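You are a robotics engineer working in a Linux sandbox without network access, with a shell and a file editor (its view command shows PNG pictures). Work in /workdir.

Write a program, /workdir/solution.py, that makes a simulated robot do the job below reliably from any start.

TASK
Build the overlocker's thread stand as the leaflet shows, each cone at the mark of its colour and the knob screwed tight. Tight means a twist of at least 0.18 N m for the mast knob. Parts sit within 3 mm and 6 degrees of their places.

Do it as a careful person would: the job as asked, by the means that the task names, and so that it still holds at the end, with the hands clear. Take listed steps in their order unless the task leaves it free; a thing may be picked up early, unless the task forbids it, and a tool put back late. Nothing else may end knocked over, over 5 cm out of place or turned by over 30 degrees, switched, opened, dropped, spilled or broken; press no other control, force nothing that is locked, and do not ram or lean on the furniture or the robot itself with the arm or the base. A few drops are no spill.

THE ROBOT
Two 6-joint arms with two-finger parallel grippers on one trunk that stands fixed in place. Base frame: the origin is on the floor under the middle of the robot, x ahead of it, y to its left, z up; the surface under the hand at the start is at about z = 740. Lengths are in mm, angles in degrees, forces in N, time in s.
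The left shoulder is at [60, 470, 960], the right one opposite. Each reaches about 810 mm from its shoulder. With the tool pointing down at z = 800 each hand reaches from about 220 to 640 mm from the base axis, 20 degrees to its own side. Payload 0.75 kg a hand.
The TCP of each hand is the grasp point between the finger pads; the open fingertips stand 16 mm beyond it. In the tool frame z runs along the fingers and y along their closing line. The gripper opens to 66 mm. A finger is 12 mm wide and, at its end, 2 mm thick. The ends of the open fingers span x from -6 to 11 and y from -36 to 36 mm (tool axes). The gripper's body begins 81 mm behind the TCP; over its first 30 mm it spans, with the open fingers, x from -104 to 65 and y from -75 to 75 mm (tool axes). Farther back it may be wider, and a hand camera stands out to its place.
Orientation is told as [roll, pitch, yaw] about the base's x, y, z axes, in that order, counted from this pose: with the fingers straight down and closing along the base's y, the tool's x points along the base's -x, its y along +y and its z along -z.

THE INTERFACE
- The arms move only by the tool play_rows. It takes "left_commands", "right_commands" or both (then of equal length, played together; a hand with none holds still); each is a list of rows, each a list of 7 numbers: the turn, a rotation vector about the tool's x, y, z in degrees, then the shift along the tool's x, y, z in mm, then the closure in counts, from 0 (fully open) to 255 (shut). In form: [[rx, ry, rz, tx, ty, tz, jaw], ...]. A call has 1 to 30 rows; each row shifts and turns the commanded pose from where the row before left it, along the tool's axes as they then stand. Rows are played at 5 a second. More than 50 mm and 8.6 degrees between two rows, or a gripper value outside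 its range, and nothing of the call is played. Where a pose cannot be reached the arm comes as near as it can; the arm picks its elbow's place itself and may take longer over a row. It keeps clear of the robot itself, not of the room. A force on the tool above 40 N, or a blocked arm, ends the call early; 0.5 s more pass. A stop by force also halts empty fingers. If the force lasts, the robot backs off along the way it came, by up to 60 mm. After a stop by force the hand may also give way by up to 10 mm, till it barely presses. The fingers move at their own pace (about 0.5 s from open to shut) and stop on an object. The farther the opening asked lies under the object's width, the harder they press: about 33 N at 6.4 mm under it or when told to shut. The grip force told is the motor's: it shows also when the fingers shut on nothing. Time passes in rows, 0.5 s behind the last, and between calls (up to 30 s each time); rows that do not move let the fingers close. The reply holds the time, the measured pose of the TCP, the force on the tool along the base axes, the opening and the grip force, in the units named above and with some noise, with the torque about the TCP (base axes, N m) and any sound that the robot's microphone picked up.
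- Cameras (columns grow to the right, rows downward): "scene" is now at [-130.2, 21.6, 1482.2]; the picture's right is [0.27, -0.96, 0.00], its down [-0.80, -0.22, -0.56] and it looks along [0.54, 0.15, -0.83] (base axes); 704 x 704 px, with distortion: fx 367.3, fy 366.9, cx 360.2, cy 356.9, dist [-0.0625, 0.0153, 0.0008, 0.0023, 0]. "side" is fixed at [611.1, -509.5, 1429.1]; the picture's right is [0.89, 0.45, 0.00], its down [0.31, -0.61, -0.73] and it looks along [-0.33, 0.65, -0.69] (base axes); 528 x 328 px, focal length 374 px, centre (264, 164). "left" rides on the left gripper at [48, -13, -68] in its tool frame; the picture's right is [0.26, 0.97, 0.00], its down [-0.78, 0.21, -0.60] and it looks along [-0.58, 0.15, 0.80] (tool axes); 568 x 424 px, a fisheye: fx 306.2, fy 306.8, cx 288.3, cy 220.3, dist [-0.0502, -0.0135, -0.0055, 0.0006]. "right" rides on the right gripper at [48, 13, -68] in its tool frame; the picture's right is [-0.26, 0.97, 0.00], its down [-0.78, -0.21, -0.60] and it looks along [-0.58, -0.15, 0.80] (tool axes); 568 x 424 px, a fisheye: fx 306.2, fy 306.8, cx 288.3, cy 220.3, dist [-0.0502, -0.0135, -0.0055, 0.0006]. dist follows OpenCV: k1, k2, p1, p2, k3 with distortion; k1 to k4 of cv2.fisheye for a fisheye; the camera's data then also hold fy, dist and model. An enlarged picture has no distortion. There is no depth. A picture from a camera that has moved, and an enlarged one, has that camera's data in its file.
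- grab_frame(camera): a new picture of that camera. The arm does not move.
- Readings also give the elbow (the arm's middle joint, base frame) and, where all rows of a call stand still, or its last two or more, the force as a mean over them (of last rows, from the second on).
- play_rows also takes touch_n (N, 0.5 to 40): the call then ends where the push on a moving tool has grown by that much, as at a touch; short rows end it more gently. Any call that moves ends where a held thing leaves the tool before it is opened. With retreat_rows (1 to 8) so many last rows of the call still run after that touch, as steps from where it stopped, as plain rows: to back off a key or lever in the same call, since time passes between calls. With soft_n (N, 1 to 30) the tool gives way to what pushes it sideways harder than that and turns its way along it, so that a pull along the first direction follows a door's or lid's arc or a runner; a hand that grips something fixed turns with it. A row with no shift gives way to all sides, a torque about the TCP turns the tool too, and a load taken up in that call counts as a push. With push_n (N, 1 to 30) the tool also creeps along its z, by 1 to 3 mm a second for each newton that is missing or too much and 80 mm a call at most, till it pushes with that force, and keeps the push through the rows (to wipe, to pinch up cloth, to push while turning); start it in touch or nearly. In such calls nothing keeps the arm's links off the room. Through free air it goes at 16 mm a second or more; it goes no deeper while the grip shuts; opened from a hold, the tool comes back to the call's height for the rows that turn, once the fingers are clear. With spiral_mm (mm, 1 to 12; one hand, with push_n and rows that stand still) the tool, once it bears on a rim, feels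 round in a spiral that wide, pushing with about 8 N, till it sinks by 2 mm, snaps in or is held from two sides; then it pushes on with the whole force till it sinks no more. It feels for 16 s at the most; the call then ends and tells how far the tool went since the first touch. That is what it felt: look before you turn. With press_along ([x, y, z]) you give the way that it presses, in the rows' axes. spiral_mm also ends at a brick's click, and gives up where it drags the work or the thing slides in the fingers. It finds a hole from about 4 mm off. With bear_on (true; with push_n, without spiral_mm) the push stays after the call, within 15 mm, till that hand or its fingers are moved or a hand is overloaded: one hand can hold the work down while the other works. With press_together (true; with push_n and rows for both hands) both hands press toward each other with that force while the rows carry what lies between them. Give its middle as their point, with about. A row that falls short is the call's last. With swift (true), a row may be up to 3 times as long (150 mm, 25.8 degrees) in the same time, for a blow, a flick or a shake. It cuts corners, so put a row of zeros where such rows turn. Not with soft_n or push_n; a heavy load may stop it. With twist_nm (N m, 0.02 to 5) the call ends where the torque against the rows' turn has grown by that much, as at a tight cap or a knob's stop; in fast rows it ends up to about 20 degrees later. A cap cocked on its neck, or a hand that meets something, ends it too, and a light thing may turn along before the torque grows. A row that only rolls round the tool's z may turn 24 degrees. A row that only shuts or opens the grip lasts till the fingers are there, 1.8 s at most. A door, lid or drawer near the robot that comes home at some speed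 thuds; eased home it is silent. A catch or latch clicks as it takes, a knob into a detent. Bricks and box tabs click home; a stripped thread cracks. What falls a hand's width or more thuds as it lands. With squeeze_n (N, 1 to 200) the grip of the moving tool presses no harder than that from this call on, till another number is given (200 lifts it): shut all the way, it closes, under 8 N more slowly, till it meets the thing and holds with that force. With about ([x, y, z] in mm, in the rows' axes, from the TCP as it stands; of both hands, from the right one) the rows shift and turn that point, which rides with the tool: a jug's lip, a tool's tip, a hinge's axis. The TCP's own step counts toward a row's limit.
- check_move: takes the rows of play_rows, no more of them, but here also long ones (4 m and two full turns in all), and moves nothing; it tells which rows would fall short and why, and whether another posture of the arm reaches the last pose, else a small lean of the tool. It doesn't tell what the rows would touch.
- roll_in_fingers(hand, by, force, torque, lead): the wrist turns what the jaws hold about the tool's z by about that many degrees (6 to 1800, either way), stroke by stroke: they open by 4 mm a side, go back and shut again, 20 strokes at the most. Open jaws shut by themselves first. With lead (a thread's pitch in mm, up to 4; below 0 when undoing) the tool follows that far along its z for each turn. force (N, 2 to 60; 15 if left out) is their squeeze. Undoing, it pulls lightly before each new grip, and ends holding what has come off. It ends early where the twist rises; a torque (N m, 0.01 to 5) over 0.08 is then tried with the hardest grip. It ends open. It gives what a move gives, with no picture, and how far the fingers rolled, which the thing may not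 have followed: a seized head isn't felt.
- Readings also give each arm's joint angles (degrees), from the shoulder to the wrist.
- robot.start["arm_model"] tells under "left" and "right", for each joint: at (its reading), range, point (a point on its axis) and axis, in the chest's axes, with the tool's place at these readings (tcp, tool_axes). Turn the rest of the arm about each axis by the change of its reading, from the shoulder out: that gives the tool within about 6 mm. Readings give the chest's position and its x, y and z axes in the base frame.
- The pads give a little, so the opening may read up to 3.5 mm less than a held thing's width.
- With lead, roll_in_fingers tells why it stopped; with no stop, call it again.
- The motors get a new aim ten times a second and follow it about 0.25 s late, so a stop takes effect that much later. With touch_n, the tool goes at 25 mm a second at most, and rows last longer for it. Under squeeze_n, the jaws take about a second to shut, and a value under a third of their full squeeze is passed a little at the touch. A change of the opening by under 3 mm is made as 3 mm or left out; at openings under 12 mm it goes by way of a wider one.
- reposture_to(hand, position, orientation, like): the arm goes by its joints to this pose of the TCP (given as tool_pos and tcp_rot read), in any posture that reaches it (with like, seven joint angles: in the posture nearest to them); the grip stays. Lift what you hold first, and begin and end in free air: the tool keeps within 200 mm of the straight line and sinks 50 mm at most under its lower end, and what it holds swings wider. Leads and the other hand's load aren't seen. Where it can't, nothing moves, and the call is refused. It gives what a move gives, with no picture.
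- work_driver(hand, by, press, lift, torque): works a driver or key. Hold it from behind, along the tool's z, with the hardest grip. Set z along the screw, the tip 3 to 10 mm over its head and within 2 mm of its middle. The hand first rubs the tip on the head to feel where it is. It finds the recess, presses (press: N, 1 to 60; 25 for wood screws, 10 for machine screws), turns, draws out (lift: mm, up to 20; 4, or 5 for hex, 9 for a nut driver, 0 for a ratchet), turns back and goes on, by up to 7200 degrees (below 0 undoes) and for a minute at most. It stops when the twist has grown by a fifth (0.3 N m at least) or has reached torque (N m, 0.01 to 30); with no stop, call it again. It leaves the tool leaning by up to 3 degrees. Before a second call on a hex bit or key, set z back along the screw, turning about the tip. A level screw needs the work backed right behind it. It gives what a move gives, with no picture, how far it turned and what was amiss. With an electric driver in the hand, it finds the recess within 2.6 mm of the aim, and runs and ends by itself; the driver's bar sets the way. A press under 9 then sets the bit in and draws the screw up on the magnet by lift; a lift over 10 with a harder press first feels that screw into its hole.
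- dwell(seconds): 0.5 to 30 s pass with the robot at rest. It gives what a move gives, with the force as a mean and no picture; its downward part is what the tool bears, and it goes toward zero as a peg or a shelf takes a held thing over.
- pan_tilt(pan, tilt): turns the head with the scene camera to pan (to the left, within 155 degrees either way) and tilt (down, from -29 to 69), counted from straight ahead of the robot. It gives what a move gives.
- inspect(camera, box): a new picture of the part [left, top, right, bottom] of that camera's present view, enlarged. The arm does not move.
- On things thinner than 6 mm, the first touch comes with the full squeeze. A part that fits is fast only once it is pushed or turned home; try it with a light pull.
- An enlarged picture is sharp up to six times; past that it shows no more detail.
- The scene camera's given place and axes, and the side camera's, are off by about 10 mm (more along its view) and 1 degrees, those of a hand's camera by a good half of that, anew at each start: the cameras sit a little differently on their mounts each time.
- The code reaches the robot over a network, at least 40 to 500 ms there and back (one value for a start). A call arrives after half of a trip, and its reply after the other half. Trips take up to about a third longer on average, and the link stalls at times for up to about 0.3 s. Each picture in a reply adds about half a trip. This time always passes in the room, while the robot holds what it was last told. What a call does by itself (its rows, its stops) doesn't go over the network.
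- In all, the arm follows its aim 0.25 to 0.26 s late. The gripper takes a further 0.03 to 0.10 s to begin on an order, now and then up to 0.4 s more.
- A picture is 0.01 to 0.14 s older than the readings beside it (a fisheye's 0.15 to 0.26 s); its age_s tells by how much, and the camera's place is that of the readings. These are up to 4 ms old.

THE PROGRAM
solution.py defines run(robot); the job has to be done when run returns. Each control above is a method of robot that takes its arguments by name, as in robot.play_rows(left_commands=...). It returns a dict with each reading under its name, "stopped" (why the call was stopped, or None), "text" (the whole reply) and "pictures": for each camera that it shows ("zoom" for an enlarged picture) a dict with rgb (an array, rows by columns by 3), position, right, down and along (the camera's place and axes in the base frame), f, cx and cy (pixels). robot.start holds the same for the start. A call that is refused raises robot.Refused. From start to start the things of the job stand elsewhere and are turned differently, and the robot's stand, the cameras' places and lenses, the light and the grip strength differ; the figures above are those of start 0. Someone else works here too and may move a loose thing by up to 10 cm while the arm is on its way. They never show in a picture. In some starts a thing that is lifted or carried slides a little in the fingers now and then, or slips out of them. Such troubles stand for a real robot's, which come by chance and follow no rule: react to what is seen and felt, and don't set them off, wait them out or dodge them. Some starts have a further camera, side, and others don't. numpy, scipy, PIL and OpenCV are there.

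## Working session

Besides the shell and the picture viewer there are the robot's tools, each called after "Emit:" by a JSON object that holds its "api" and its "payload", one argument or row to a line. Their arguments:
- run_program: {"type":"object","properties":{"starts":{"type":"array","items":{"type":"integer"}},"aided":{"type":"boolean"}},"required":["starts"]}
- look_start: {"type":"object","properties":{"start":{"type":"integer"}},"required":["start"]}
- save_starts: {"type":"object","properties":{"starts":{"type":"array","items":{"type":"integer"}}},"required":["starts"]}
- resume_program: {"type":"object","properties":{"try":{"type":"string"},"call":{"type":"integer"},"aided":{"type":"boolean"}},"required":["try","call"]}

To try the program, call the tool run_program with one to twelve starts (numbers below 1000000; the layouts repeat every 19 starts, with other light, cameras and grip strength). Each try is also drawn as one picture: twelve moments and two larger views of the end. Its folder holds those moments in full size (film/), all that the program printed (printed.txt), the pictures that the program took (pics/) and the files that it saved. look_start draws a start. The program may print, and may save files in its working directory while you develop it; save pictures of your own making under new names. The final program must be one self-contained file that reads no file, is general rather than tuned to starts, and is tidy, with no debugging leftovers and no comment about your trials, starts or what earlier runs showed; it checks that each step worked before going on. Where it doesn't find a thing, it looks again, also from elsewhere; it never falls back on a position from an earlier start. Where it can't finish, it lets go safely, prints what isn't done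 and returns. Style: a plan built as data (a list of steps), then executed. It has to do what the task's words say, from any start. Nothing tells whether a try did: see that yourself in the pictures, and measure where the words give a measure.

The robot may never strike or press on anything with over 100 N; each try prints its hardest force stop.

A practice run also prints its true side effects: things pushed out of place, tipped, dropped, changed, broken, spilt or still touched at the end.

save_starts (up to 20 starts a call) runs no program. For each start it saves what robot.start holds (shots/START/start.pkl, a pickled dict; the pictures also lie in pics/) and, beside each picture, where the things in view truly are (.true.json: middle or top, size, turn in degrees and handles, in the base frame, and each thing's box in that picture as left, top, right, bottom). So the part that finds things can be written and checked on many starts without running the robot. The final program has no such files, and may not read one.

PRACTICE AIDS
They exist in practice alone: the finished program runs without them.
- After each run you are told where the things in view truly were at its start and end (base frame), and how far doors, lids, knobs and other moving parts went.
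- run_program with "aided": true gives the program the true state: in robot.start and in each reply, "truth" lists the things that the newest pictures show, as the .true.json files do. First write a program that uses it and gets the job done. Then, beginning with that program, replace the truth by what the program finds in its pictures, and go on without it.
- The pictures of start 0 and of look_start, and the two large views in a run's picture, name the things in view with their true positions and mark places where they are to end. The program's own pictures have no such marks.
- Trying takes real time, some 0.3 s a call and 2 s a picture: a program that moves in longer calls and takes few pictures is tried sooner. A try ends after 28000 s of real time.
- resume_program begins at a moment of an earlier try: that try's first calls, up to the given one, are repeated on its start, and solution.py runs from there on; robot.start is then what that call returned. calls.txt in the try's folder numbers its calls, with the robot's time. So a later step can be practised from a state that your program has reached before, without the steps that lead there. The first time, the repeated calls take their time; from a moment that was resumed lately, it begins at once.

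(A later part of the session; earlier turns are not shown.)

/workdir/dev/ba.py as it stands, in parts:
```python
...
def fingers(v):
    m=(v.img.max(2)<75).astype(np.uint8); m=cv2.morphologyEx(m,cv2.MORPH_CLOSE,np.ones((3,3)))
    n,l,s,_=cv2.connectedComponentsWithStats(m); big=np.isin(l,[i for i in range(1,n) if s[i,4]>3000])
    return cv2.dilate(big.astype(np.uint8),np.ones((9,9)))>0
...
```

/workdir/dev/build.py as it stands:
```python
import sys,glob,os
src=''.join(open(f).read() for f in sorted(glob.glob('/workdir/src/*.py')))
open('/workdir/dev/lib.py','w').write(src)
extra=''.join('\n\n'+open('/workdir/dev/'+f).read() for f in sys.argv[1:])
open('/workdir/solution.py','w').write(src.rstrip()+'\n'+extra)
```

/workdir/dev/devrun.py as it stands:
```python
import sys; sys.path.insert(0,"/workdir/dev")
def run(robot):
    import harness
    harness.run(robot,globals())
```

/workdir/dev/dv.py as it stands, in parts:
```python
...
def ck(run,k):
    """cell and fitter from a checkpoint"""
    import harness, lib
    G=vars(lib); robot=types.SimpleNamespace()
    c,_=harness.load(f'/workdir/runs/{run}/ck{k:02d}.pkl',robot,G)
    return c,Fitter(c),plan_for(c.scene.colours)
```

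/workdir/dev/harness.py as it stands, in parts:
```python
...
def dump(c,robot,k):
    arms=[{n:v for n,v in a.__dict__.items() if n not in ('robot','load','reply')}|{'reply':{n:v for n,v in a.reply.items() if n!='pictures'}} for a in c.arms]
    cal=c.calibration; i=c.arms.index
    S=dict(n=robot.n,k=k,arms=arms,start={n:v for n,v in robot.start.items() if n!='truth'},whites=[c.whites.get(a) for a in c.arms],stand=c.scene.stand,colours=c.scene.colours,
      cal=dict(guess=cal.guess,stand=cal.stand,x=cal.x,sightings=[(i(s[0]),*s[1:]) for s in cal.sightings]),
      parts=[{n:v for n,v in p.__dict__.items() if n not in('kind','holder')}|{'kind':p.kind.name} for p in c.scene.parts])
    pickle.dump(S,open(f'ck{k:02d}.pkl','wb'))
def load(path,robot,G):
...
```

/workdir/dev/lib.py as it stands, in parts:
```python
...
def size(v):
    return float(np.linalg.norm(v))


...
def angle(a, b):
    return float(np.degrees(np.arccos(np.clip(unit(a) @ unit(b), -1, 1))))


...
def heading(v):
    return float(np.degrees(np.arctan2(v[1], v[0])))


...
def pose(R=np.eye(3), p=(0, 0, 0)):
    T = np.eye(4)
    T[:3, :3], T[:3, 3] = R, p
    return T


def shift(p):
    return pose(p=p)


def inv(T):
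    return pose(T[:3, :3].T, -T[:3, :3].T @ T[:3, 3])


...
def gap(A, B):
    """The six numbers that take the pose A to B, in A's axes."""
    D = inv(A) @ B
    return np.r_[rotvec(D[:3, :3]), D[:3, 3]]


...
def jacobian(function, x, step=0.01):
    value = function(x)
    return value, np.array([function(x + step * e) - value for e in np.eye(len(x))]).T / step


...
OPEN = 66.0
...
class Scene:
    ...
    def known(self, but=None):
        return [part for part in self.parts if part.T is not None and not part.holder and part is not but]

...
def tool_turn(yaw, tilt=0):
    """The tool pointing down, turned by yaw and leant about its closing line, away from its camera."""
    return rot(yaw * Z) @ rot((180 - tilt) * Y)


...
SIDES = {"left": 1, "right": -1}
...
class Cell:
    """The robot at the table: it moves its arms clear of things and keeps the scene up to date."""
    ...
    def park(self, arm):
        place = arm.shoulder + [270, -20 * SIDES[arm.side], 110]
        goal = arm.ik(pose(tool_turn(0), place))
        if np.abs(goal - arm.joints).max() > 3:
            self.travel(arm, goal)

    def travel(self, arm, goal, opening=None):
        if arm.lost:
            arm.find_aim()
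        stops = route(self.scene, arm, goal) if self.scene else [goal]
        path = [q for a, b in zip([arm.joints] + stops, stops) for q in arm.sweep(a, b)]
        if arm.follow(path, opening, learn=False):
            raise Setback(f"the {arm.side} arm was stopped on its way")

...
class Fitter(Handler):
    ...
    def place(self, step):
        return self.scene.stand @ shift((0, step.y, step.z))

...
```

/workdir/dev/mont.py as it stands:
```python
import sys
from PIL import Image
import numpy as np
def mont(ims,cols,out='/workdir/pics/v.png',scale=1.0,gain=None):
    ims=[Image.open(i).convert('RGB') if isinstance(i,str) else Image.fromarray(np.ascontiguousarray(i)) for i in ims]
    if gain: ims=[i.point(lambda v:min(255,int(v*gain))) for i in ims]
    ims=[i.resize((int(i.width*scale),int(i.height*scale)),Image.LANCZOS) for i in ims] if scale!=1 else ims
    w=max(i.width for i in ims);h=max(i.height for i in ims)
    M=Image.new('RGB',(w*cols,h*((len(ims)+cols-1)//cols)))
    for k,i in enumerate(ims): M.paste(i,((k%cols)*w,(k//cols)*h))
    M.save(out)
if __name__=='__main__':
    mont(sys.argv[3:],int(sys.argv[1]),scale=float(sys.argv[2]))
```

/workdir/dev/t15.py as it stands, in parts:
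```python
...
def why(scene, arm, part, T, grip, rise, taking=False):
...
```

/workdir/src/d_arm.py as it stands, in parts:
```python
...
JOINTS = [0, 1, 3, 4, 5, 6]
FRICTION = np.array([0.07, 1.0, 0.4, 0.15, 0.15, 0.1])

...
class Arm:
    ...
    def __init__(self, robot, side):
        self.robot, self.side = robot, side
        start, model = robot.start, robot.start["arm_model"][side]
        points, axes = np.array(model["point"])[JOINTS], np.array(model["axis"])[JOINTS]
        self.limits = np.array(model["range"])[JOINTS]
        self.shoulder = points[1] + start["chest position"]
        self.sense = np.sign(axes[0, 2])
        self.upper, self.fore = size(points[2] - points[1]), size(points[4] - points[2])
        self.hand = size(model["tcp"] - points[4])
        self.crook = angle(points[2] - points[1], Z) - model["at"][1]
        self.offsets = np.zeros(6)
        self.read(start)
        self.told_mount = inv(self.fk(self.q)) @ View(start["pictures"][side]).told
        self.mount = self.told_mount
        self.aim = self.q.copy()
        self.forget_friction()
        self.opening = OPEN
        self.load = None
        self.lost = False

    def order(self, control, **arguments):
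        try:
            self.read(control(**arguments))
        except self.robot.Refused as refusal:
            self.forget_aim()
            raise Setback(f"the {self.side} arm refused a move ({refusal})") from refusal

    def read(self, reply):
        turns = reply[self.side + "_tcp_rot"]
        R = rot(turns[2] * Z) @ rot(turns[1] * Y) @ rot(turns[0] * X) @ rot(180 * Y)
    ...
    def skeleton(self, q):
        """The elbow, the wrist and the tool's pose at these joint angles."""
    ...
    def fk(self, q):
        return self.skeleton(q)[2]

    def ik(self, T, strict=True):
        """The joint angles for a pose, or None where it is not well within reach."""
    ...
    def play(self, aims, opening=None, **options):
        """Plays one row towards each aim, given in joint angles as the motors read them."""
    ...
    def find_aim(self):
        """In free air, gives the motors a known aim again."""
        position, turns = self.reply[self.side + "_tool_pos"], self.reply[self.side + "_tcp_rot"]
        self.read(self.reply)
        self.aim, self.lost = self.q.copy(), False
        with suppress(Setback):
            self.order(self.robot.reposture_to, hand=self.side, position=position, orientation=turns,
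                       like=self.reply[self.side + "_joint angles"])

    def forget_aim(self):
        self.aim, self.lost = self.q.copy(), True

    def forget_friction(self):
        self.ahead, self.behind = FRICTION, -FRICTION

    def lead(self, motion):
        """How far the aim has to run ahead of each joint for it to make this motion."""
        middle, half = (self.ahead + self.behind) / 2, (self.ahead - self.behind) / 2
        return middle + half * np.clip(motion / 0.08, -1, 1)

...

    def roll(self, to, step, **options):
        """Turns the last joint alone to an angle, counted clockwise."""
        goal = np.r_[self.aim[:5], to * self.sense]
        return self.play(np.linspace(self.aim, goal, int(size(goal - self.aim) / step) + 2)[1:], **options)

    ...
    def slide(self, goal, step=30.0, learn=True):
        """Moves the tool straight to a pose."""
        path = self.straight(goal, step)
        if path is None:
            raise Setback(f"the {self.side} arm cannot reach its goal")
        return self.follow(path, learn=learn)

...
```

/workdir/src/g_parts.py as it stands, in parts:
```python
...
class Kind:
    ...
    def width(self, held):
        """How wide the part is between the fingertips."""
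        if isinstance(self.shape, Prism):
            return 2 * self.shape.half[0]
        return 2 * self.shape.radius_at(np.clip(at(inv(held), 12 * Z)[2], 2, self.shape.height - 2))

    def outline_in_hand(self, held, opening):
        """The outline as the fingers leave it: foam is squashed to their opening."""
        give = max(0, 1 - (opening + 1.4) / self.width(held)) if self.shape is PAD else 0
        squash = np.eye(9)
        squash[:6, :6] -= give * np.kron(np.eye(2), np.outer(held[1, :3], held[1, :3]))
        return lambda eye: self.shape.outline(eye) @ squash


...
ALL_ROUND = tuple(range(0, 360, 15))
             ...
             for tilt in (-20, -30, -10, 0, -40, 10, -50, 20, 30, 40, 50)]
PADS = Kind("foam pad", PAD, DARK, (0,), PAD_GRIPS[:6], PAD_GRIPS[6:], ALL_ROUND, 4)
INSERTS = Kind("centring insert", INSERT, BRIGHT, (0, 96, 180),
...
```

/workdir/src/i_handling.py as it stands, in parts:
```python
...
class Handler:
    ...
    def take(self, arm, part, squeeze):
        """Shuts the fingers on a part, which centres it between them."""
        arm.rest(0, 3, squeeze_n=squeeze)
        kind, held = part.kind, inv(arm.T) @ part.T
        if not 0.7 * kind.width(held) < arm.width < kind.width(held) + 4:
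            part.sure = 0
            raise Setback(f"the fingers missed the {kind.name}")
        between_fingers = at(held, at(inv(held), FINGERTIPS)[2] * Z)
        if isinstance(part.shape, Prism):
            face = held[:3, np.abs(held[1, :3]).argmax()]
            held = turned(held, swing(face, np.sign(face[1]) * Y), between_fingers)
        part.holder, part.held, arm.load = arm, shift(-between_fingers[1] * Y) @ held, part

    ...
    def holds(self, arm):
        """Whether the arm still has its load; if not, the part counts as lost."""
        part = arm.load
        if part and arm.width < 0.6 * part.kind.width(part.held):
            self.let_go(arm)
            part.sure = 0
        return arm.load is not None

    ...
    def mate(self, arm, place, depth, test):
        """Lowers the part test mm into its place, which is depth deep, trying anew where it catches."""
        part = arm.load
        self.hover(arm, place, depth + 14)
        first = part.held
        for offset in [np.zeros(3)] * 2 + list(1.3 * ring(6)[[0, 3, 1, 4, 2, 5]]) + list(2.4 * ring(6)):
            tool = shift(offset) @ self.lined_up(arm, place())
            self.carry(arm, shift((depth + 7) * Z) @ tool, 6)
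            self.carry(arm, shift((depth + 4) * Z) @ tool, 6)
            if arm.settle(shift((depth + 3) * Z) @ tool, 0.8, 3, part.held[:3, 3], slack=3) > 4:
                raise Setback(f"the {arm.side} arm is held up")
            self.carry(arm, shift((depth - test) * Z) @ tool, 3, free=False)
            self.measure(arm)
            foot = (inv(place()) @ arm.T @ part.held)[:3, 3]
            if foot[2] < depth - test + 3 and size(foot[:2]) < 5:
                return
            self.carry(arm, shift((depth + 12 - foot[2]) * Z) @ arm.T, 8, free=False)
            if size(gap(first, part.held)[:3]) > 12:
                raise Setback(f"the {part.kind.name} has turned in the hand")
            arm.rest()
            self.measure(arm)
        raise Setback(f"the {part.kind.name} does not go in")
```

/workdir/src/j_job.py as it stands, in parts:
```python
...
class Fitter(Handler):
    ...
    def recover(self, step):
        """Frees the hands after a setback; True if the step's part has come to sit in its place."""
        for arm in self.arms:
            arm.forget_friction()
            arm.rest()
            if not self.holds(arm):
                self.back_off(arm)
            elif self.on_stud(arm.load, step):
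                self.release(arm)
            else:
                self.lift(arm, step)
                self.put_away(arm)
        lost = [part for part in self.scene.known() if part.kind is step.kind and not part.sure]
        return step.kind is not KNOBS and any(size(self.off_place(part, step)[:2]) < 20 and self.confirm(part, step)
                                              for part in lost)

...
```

```bash
cd /workdir/dev; cat > fric6.py <<'E'
from dv import *
from scipy.optimize import least_squares
sets=pickle.load(open('fricsets.pkl','rb'))
W=np.array([1/.2]*3+[1/.7]*3)
np.set_printoptions(precision=3)
for variant in range(4):
  def model(x,i,s):
    k,q,e,d,Ji,G,Jt=s
    m=np.r_[1,2,1,0]; comp=np.r_[0,x[0:4],0]; f0=x[4:10].copy(); f1=np.r_[0,x[10],x[11]*(variant>0),0,0,0]
    tau=G@m
    f=f0+f1*np.abs(tau)
    if variant>1: f[:,0]+=x[12]*np.abs(tau[:,1])
    b=np.r_[x[13:19]]*(variant>2)*[0,1,1,1,1,1]
    return Ji@x[25+6*i:31+6*i]+comp*tau+d*f+b,tau
  def res(x):
    out=[]
    for i,s in enumerate(sets):
        r=s[2]-model(x,i,s)[0]; sel=(s[0]>0)&(s[0]!=5)
        out.append((np.einsum('nij,nj->ni',s[6],r)*W)[sel].ravel())
    return np.r_[np.concatenate(out),1e-3*x]
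  x0=np.r_[[1]*4,[.1]*21,np.zeros(24)]
  o=least_squares(res,x0,loss='soft_l1'); x=o.x
  print(variant,round(o.cost),'comp',x[:4],'f0',x[4:10],'f1',x[10:13],'b',x[13:19])
  for i,s in enumerate(sets):
    m,tau=model(x,i,s); r=s[2]-m; C=np.einsum('nij,nj->ni',s[6],r); C=C.reshape(-1,10,6); fw=C[:,1:5].mean(1); bw=C[:,6:].mean(1)
    print('  ',i,'mid sd',((fw+bw)/2).std(0)[3:],'half sd',((fw-bw)/2).std(0)[3:],x[25+6*i:31+6*i], 'half joints', (r*s[3])[s[0]>0].mean(0))
E
python3 fric6.py; grep -h " cpu " ../runs/018_*/notes.txt
```

```text
0 2646 comp [0.845 0.403 2.235 1.051] f0 [0.137 0.4   0.39  0.127 0.161 0.155] f1 [ 0.416 -0.    -0.   ] b [ 0.  0.  0. -0. -0. -0.]
   0 mid sd [0.799 0.747 1.368] half sd [0.43  0.561 0.773] [ 1.184  0.736 -0.015  0.7   -0.196 -5.494] half joints [ 0.014 -0.058 -0.054  0.042  0.018 -0.035]
   1 mid sd [0.893 0.452 0.377] half sd [0.609 0.457 0.75 ] [-0.624  1.039  0.087  0.73   0.062 -6.976] half joints [ 0.024  0.117 -0.069  0.018  0.022  0.006]
   2 mid sd [0.487 0.688 0.897] half sd [0.396 0.393 0.537] [ 0.74   0.784 -0.087  1.444  0.032 -5.617] half joints [-0.018 -0.017 -0.037  0.023 -0.011 -0.036]
   3 mid sd [0.461 0.499 0.786] half sd [0.377 0.473 0.438] [-1.115  0.565 -0.045 -0.037  1.03  -6.18 ] half joints [-0.03  -0.084  0.006  0.048  0.053  0.038]
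1 2646 comp [0.845 0.404 2.235 1.048] f0 [0.137 0.399 0.408 0.127 0.161 0.155] f1 [ 0.416 -0.021 -0.   ] b [-0.  0.  0. -0.  0. -0.]
   0 mid sd [0.799 0.747 1.368] half sd [0.43  0.561 0.773] [ 1.184  0.735 -0.015  0.699 -0.195 -5.492] half joints [ 0.014 -0.058 -0.053  0.042  0.018 -0.035]
   1 mid sd [0.893 0.452 0.377] half sd [0.609 0.456 0.749] [-0.624  1.039  0.087  0.73   0.061 -6.975] half joints [ 0.024  0.117 -0.068  0.018  0.022  0.006]
   2 mid sd [0.487 0.688 0.897] half sd [0.397 0.393 0.537] [ 0.74   0.784 -0.087  1.444  0.032 -5.614] half joints [-0.018 -0.016 -0.038  0.023 -0.011 -0.036]
   3 mid sd [0.462 0.499 0.787] half sd [0.376 0.472 0.437] [-1.115  0.565 -0.045 -0.038  1.029 -6.177] half joints [-0.029 -0.084  0.005  0.048  0.053  0.038]
2 2642 comp [0.844 0.405 2.242 1.045] f0 [0.094 0.399 0.413 0.128 0.161 0.155] f1 [ 0.416 -0.027  0.029] b [-0. -0. -0.  0.  0.  0.]
   0 mid sd [0.8   0.747 1.368] half sd [0.412 0.574 0.773] [ 1.184  0.736 -0.015  0.697 -0.187 -5.493] half joints [ 0.018 -0.058 -0.053  0.041  0.019 -0.036]
   1 mid sd [0.893 0.452 0.376] half sd [0.61  0.441 0.748] [-0.624  1.039  0.087  0.731  0.052 -6.977] half joints [ 0.026  0.117 -0.068  0.017  0.023  0.006]
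   2 mid sd [0.486 0.686 0.897] half sd [0.387 0.394 0.537] [ 0.74   0.784 -0.086  1.445  0.034 -5.615] half joints [-0.013 -0.016 -0.038  0.022 -0.011 -0.036]
   3 mid sd [0.465 0.499 0.786] half sd [0.373 0.451 0.437] [-1.115  0.566 -0.045 -0.039  1.03  -6.179] half joints [-0.026 -0.084  0.005  0.047  0.053  0.038]
3 2630 comp [0.853 0.445 2.22  1.   ] f0 [0.094 0.398 0.433 0.128 0.16  0.156] f1 [ 0.417 -0.05   0.029] b [ 0.    -0.011  0.018  0.043  0.035  0.006]
   0 mid sd [0.798 0.745 1.371] half sd [0.412 0.574 0.771] [ 1.215  0.723 -0.019  0.773 -0.159 -5.771] half joints [ 0.018 -0.058 -0.05   0.04   0.019 -0.036]
   1 mid sd [0.865 0.442 0.374] half sd [0.609 0.441 0.755] [-0.654  1.029  0.088  0.808  0.028 -7.281] half joints [ 0.026  0.117 -0.066  0.016  0.024  0.006]
   2 mid sd [0.492 0.671 0.9  ] half sd [0.391 0.392 0.537] [ 0.769  0.771 -0.09   1.527  0.041 -5.861] half joints [-0.012 -0.017 -0.035  0.022 -0.011 -0.037]
   3 mid sd [0.445 0.496 0.771] half sd [0.379 0.449 0.431] [-1.145  0.544 -0.037  0.043  1.055 -6.36 ] half joints [-0.026 -0.083  0.004  0.047  0.054  0.037]
989 cpu 102.68
591 cpu 294.43
2010 cpu 262.53
2122 cpu 199.88
872 cpu 168.41
1070 cpu 82.51
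1162 cpu 235.58
775 cpu 149.42
1160 cpu 88.87
1090 cpu 109.28
1109 cpu 94.07
1445 cpu 180.98
```

```bash
cd /workdir; cp -r src /workdir/dev/src_ctx5; python3 - <<'E'
import re
p='/workdir/src/d_arm.py'; s=open(p).read()
s=s.replace("FRICTION = np.array([0.07, 1.0, 0.4, 0.15, 0.15, 0.1])","DROOP = np.array([0, 0.85, 0.4, 2.2, 1.05, 0])\nFRICTION = np.array([0.14, 0.4, 0.38, 0.13, 0.16, 0.15])")
s=s.replace("""        self.aim = self.q.copy()
        self.forget_friction()
        self.opening = OPEN
        self.load = None
        self.lost = False
""","""        self.forget_aim()
        self.bias = np.zeros(6)
        self.opening = OPEN
        self.load = None
""")
s=s.replace("""        self.aim, self.lost = self.q.copy(), False
        with""","""        self.aim, self.lost, self.bias = self.q.copy(), False, np.zeros(6)
        with""")
a=s.index("    def forget_friction"); b=s.index("    def roll(")
s=s[:a]+'''    def lead(self, q, motion):
        """How far the aim has to run ahead of each joint, against gravity and friction, to make this motion."""
        def energy(angles):
            elbow, wrist, T = self.skeleton(angles)
            return np.degrees(elbow[2] + 2 * wrist[2] + T[2, 3]) / 1000

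        torque = jacobian(energy, q)[1]
        friction = FRICTION + [0, 0.42 * abs(torque[1]), 0, 0, 0, 0]
        return self.bias + DROOP * torque + friction * np.clip(motion / 0.04, -1, 1)

    def follow(self, path, opening=None, learn=True, **options):
        """Runs through true joint angles, a row for each, and learns from how far it falls short."""
        path = np.array(path) - self.offsets
        motions = np.diff(np.vstack([self.q, path]), axis=0)
        aims = [q + self.lead(q, motion) for q, motion in zip(path, motions)]
        stopped = self.play(aims + aims[-1:], opening, **options)
        if learn and not stopped:
            miss = size(gap(self.fk(path[-1]), self.fk(self.q)))
            self.bias = self.bias + (path[-1] - self.q) * 0.7 / max(1, miss / 4)
        return stopped

    def rest(self, opening=None, rows=1, **options):
        """Takes the strain off the joints, so that they do not creep, and sets the fingers."""
        return self.play([self.q + self.lead(self.q, np.zeros(6))] * rows, opening, **options)

'''+s[b:]
open(p,'w').write(s)
p='/workdir/src/j_job.py'; s=open(p).read()
s=s.replace("            arm.forget_friction()\n","            arm.bias = np.zeros(6)\n")
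open(p,'w').write(s)
E
grep -n "ahead\|behind\|friction" dev/devlog.py dev/fake.py; cat > dev/explore9.py <<'E'

def run(robot):
    import pickle
    rng=np.random.default_rng(int(abs(robot.start['left_tool_pos'][0])*10))
    c=Cell(robot); out=[]
    for arm,n in zip(c.arms,(36,8)):
        s=SIDES[arm.side]; c.park(c.arms[arm is c.arms[0]]); k=0
        while k<n:
            p=np.array([rng.uniform(220,480),s*rng.uniform(-30,560),rng.uniform(960,1000)])
            T=pose(tool_turn(rng.uniform(0,360),rng.uniform(-60,60)),p); q0=arm.ik(T)
            if q0 is None or arm.ik(shift(-30*Z)@T) is None or abs(q0[3])>110 or (rng.random()<0.7 and q0[2]>75): continue
            k+=1; rec=[]
            try:
                c.travel(arm,q0); rec.append(arm.T[:3,3]-p); arm.rest(); rec.append(arm.T[:3,3]-p)
                off=np.r_[rng.normal(0,2,2),0]
                for dz,step,learn in ((-7,6,True),(-10,6,True),(-11,30,True),(-11,30,True),(-11,30,True),(-22,3,False)):
                    g=shift(off+dz*Z)@T; arm.slide(g,step,learn=learn); rec.append(arm.T[:3,3]-g[:3,3])
                out.append((arm.side,q0,rec,arm.bias))
            except Setback as e: print(e)
    pickle.dump(out,open('conv.pkl','wb'))
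E
cd dev; python3 build.py explore9.py
```

```text
(no output)
```

Emit:
{"api": "run_program", "payload": {
  "starts": [147,136],
  "aided": true
}}

```text
start 147: the program ran to its end; ended at 627 s after 366 calls; force stops 0; side effects: none; picture: runs/021_start147/film.png
truly, at the start (base frame, mm): foam pad middle [566.0, -111.0, 750.0], turned -89.0 degrees; centring insert middle [342.0, -60.0, 769.0], turned -90.0 degrees; yellow overlock cone middle [508.0, 374.0, 801.0], turned -141.0 degrees; foam pad middle [556.0, -189.0, 752.0], turned 103.0 degrees; centring insert middle [325.0, -144.0, 769.0], turned 8.0 degrees; green overlock cone middle [368.0, 523.0, 801.0], turned 17.0 degrees; foam pad middle [425.0, -80.0, 753.0], turned -90.0 degrees; centring insert middle [312.0, -252.0, 765.0], turned -7.0 degrees; red overlock cone middle [513.0, 639.0, 763.0], turned 171.0 degrees; foam pad middle [405.0, -216.0, 753.0], turned -153.0 degrees; centring insert middle [267.0, -145.0, 769.0], turned -90.0 degrees; blue overlock cone middle [381.0, 390.0, 801.0], turned 24.0 degrees; square mast middle [352.0, 154.0, 765.0], turned 176.0 degrees; thread guide bar middle [280.0, 155.0, 765.0], turned -90.0 degrees; mast knob middle [310.0, 329.0, 759.0], turned 17.0 degrees; thread stand board middle [392.0, 155.0, 749.0], turned -90.0 degrees
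truly, at the end (base frame, mm): foam pad middle [566.0, -111.0, 750.0], turned -89.0 degrees; centring insert middle [342.0, -60.0, 769.0], turned -90.0 degrees; yellow overlock cone middle [469.0, 422.0, 801.0], turned -141.0 degrees; foam pad middle [556.0, -189.0, 752.0], turned 103.0 degrees; centring insert middle [325.0, -144.0, 769.0], turned 8.0 degrees; green overlock cone middle [368.0, 523.0, 801.0], turned 17.0 degrees; foam pad middle [425.0, -80.0, 753.0], turned -90.0 degrees; centring insert middle [312.0, -252.0, 765.0], turned -7.0 degrees; red overlock cone middle [513.0, 639.0, 763.0], turned 171.0 degrees; foam pad middle [405.0, -216.0, 753.0], turned -153.0 degrees; centring insert middle [267.0, -145.0, 769.0], turned -90.0 degrees; blue overlock cone middle [381.0, 390.0, 801.0], turned 24.0 degrees; square mast middle [352.0, 154.0, 765.0], turned 176.0 degrees; thread guide bar middle [280.0, 155.0, 765.0], turned -90.0 degrees; mast knob middle [310.0, 329.0, 759.0], turned 17.0 degrees; ribbon reel middle [617.0, -560.0, 749.0], turned -75.0 degrees
truly, parts that move: white sample box left lid wing turns from 90 (shut) to 0 (open) degrees: 0 at the start, 0 to 0 on the way, 0 at the end

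start 136: the program ran to its end; ended at 622 s after 364 calls; force stops 0; side effects: none; picture: runs/021_start136/film.png
truly, at the start (base frame, mm): foam pad middle [462.0, 70.0, 753.0], turned -90.0 degrees; centring insert middle [324.0, 161.0, 769.0], turned 88.0 degrees; yellow overlock cone middle [428.0, 552.0, 801.0], turned -157.0 degrees; foam pad middle [455.0, -65.0, 753.0], turned 83.0 degrees; centring insert middle [286.0, -36.0, 769.0], turned 91.0 degrees; green overlock cone middle [347.0, 640.0, 801.0], turned -90.0 degrees; foam pad middle [375.0, 70.0, 753.0], turned -90.0 degrees; centring insert middle [217.0, 90.0, 769.0], turned -90.0 degrees; red overlock cone middle [554.0, 764.0, 763.0], turned -33.0 degrees; foam pad middle [363.0, -59.0, 753.0], turned -134.0 degrees; centring insert middle [217.0, 5.0, 769.0], turned -90.0 degrees; blue overlock cone middle [347.0, 545.0, 801.0], turned -90.0 degrees; square mast middle [302.0, 304.0, 765.0], turned 176.0 degrees; thread guide bar middle [230.0, 305.0, 765.0], turned -90.0 degrees; mast knob middle [319.0, 452.0, 759.0], turned -42.0 degrees; thread stand base middle [407.0, 305.0, 791.0], turned -90.0 degrees
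truly, at the end (base frame, mm): foam pad middle [462.0, 70.0, 753.0], turned -90.0 degrees; centring insert middle [324.0, 161.0, 769.0], turned 88.0 degrees; yellow overlock cone middle [428.0, 552.0, 801.0], turned -157.0 degrees; foam pad middle [455.0, -65.0, 753.0], turned 83.0 degrees; centring insert middle [286.0, -36.0, 769.0], turned 91.0 degrees; green overlock cone middle [347.0, 640.0, 801.0], turned -90.0 degrees; foam pad middle [375.0, 70.0, 753.0], turned -90.0 degrees; centring insert middle [217.0, 90.0, 769.0], turned -90.0 degrees; red overlock cone middle [554.0, 764.0, 763.0], turned -33.0 degrees; foam pad middle [363.0, -59.0, 753.0], turned -134.0 degrees; centring insert middle [217.0, 5.0, 769.0], turned -90.0 degrees; blue overlock cone middle [347.0, 545.0, 801.0], turned -90.0 degrees; square mast middle [302.0, 304.0, 765.0], turned 176.0 degrees; thread guide bar middle [230.0, 305.0, 765.0], turned -90.0 degrees; mast knob middle [319.0, 452.0, 759.0], turned -42.0 degrees; ribbon reel middle [567.0, -410.0, 749.0], turned -75.0 degrees
truly, parts that move: white sample box left lid wing turns from 90 (shut) to 0 (open) degrees: 0 at the start, 0 to 0 on the way, 0 at the end
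```

```bash
cd /workdir/dev; cat > conv.py <<'E'
from dv import *
import sys
for f in sorted(glob.glob(f'/workdir/runs/{sys.argv[1]}_*/conv.pkl')):
    o=pickle.load(open(f,'rb')); E=np.array([x[2] for x in o]); L=np.linalg.norm(E[:,:,:2],axis=2); far=np.array([x[1][2]<60 for x in o])
    print(f,len(o),far.sum()); print(' lat med',np.median(L,0),'\n p90',np.percentile(L,90,axis=0),'\n max',L.max(0),'\n far med',np.median(L[far],0),'\n z mean',E[:,:,2].mean(0),'\n z sd',E[:,:,2].std(0)); print(np.array([x[3] for x in o]).std(0))
E
python3 conv.py 021; cat ../runs/021_start147/printed.txt | head
```

```text
/workdir/runs/021_start136/conv.pkl 44 4
 lat med [1.22 1.44 1.21 0.62 0.51 0.49 0.74 0.67] 
 p90 [2.42 3.35 2.11 1.15 0.9  0.99 1.27 1.48] 
 max [3.99 6.37 4.13 1.47 1.03 1.89 1.96 2.74] 
 far med [0.78 0.85 0.77 1.15 0.35 0.39 1.07 0.76] 
 z mean [ 0.32  0.45  0.45 -0.01 -0.2  -0.09 -0.04  0.46] 
 z sd [1.57 1.75 1.2  0.92 0.69 0.77 0.77 1.07]
[0.16 0.16 0.21 0.2  0.19 0.24]
/workdir/runs/021_start147/conv.pkl 44 5
 lat med [1.54 1.64 1.45 0.73 0.64 0.7  0.5  0.7 ] 
 p90 [2.87 3.36 2.58 1.43 1.4  1.08 1.16 1.56] 
 max [4.07 7.86 3.91 1.99 1.8  1.8  1.62 2.07] 
 far med [1.48 1.74 2.   1.14 0.73 0.8  0.69 0.81] 
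 z mean [ 0.25  0.2   0.36 -0.04 -0.02 -0.26 -0.13  0.2 ] 
 z sd [1.31 1.67 1.15 0.83 1.   1.13 1.04 0.95]
[0.11 0.2  0.3  0.1  0.19 0.2 ]
```

```bash
cd /workdir; python3 - <<'E'
p='/workdir/src/g_parts.py'; s=open(p).read()
s=s.replace("PAD_GRIPS[6:], ALL_ROUND, 4)","PAD_GRIPS[6:], ALL_ROUND, 12)").replace("(opening + 1.4)","(opening + 2.2)")
open(p,'w').write(s)
p='/workdir/src/i_handling.py'; s=open(p).read()
s=s.replace("arm.rest(0, 3, squeeze_n=squeeze)","arm.rest(0, 5, squeeze_n=squeeze)").replace("if not 0.7 * kind.width(held)","if not 0.58 * kind.width(held)").replace("arm.width < 0.6 * part.kind.width","arm.width < 0.45 * part.kind.width")
s=s.replace("""            foot = (inv(place()) @ arm.T @ part.held)[:3, 3]
            if foot[2] < depth - test + 3 and size(foot[:2]) < 5:
""","""            axis, foot = (inv(place()) @ arm.T @ part.held)[:3, 2:].T
            if foot[2] < depth - test + 3 and size(foot[:2]) < 5 and angle(axis, Z) < 12:
""")
open(p,'w').write(s)
E
cd dev; python3 build.py devrun.py; cat > t21.py <<'E'
from t15 import *
for run in ('018_start136','018_start139'):
    c,h,plan=ck(run,10); step=plan[10]; p=[p for p in c.scene.parts if p.kind is step.kind][0]; print(run,step.kind.name,p.middle,heading(p.T[:3,2]),angle(p.T[:3,2],Z),[ (i+9,q.kind.name) for i,q in enumerate(c.scene.known(p))][-6:], c.scene.stand[:3,3])
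    for g in p.kind.grips:
        print(round(angle(g[:3,2],-Z)*np.sign(g[0,2])),why(c.scene,c.arms[0],p,p.T,g,35,True),'|',len(why(c.scene,c.arms[0],p,h.place(step),g,75)))
    print(h.plan(p,h.place(step),75))
E
python3 t21.py; python3 rep.py 018_start136 018_start139 018_start141 018_start147
```

```text
018_start136 red cone [554.8 761.7 760.2] 51.334920833146995 94.9571958104658 [(17, 'guide bar'), (18, 'centring insert'), (19, 'centring insert'), (20, 'centring insert'), (21, 'centring insert'), (22, 'mast')] [405.9 303.6 763.8]
0 [] | 23
12 [] | 22
-12 [] | 23
25 [] | 21
-25 [] | 23
40 [] | 18
-40 [] | 21
55 [] | 17
-55 [] | 18
70 [] | 12
-70 [] | 16
85 [] | 8
-85 [] | 14
()
018_start139 red cone [605.8 647.9 764. ] 10.663329667443998 94.87997153432502 [(17, 'guide bar'), (18, 'centring insert'), (19, 'centring insert'), (20, 'centring insert'), (21, 'centring insert'), (22, 'mast')] [413.2 300.1 766.2]
0 [] | 23
12 [] | 22
-12 [] | 23
25 [] | 21
-25 [] | 23
40 [] | 18
-40 [] | 21
55 [] | 18
-55 [] | 18
70 [] | 12
-70 [] | 16
85 [] | 8
-85 [] | 14
()
== 018_start136 179 44 46 54 92 43 95 37 38 45 ['872 cpu 168.41']
   s0 t176 bar:LOST | s2 t291 insert:LOST | s4 t417 centring insert: the centring insert has turned in the hand | s6 t534x2 centring insert: the fingers did not get round the centring insert | s10 t733x10 red cone: no way to carry it | s10 t866 GAVE UP the red cone could not be fitted
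== 018_start139 138 42 36 173 35 36 32 30 33 32 ['775 cpu 149.42']
   s3 t289 STOP the held thing left the tool | s3 t314 STOP the force on the tool passed | s3 t345 foam pad: the fingers did not get round the foam pad | s3 t376 foam pad: the foam pad does not show in the hand | s10 t643x10 red cone: no way to carry it | s10 t771 GAVE UP the red cone could not be fitted
== 018_start141 124 84 51 53 46 40 42 34 41 43 158 48 48 39 163 ['1090 cpu 109.28']
   s10 t644 picked False red cone | s10 t665x2 red cone: the fingers did not get round the red cone | s14 t928 picked False knob
== 018_start147 130 74 87 49 46 116 61 43 42 41 248 66 48 55 ['1445 cpu 180.98']
   s5 t463x2 centring insert: the fingers did not get round the centring insert | s6 t581 centring insert: the fingers did not get round the centring insert | s10 t766x4 picked False red cone | s10 t833x3 red cone: the fingers did not get round the red cone | s11 t1021 blue cone: the fingers did not get round the blue cone | s14 t1323 knob: the knob does not go in | s14 t1346x2 picked False knob | s14 t1376 knob:LOST | s14 t1386x8 knob: no way to carry it | s14 t1439 GAVE UP the knob could not be fitted
```

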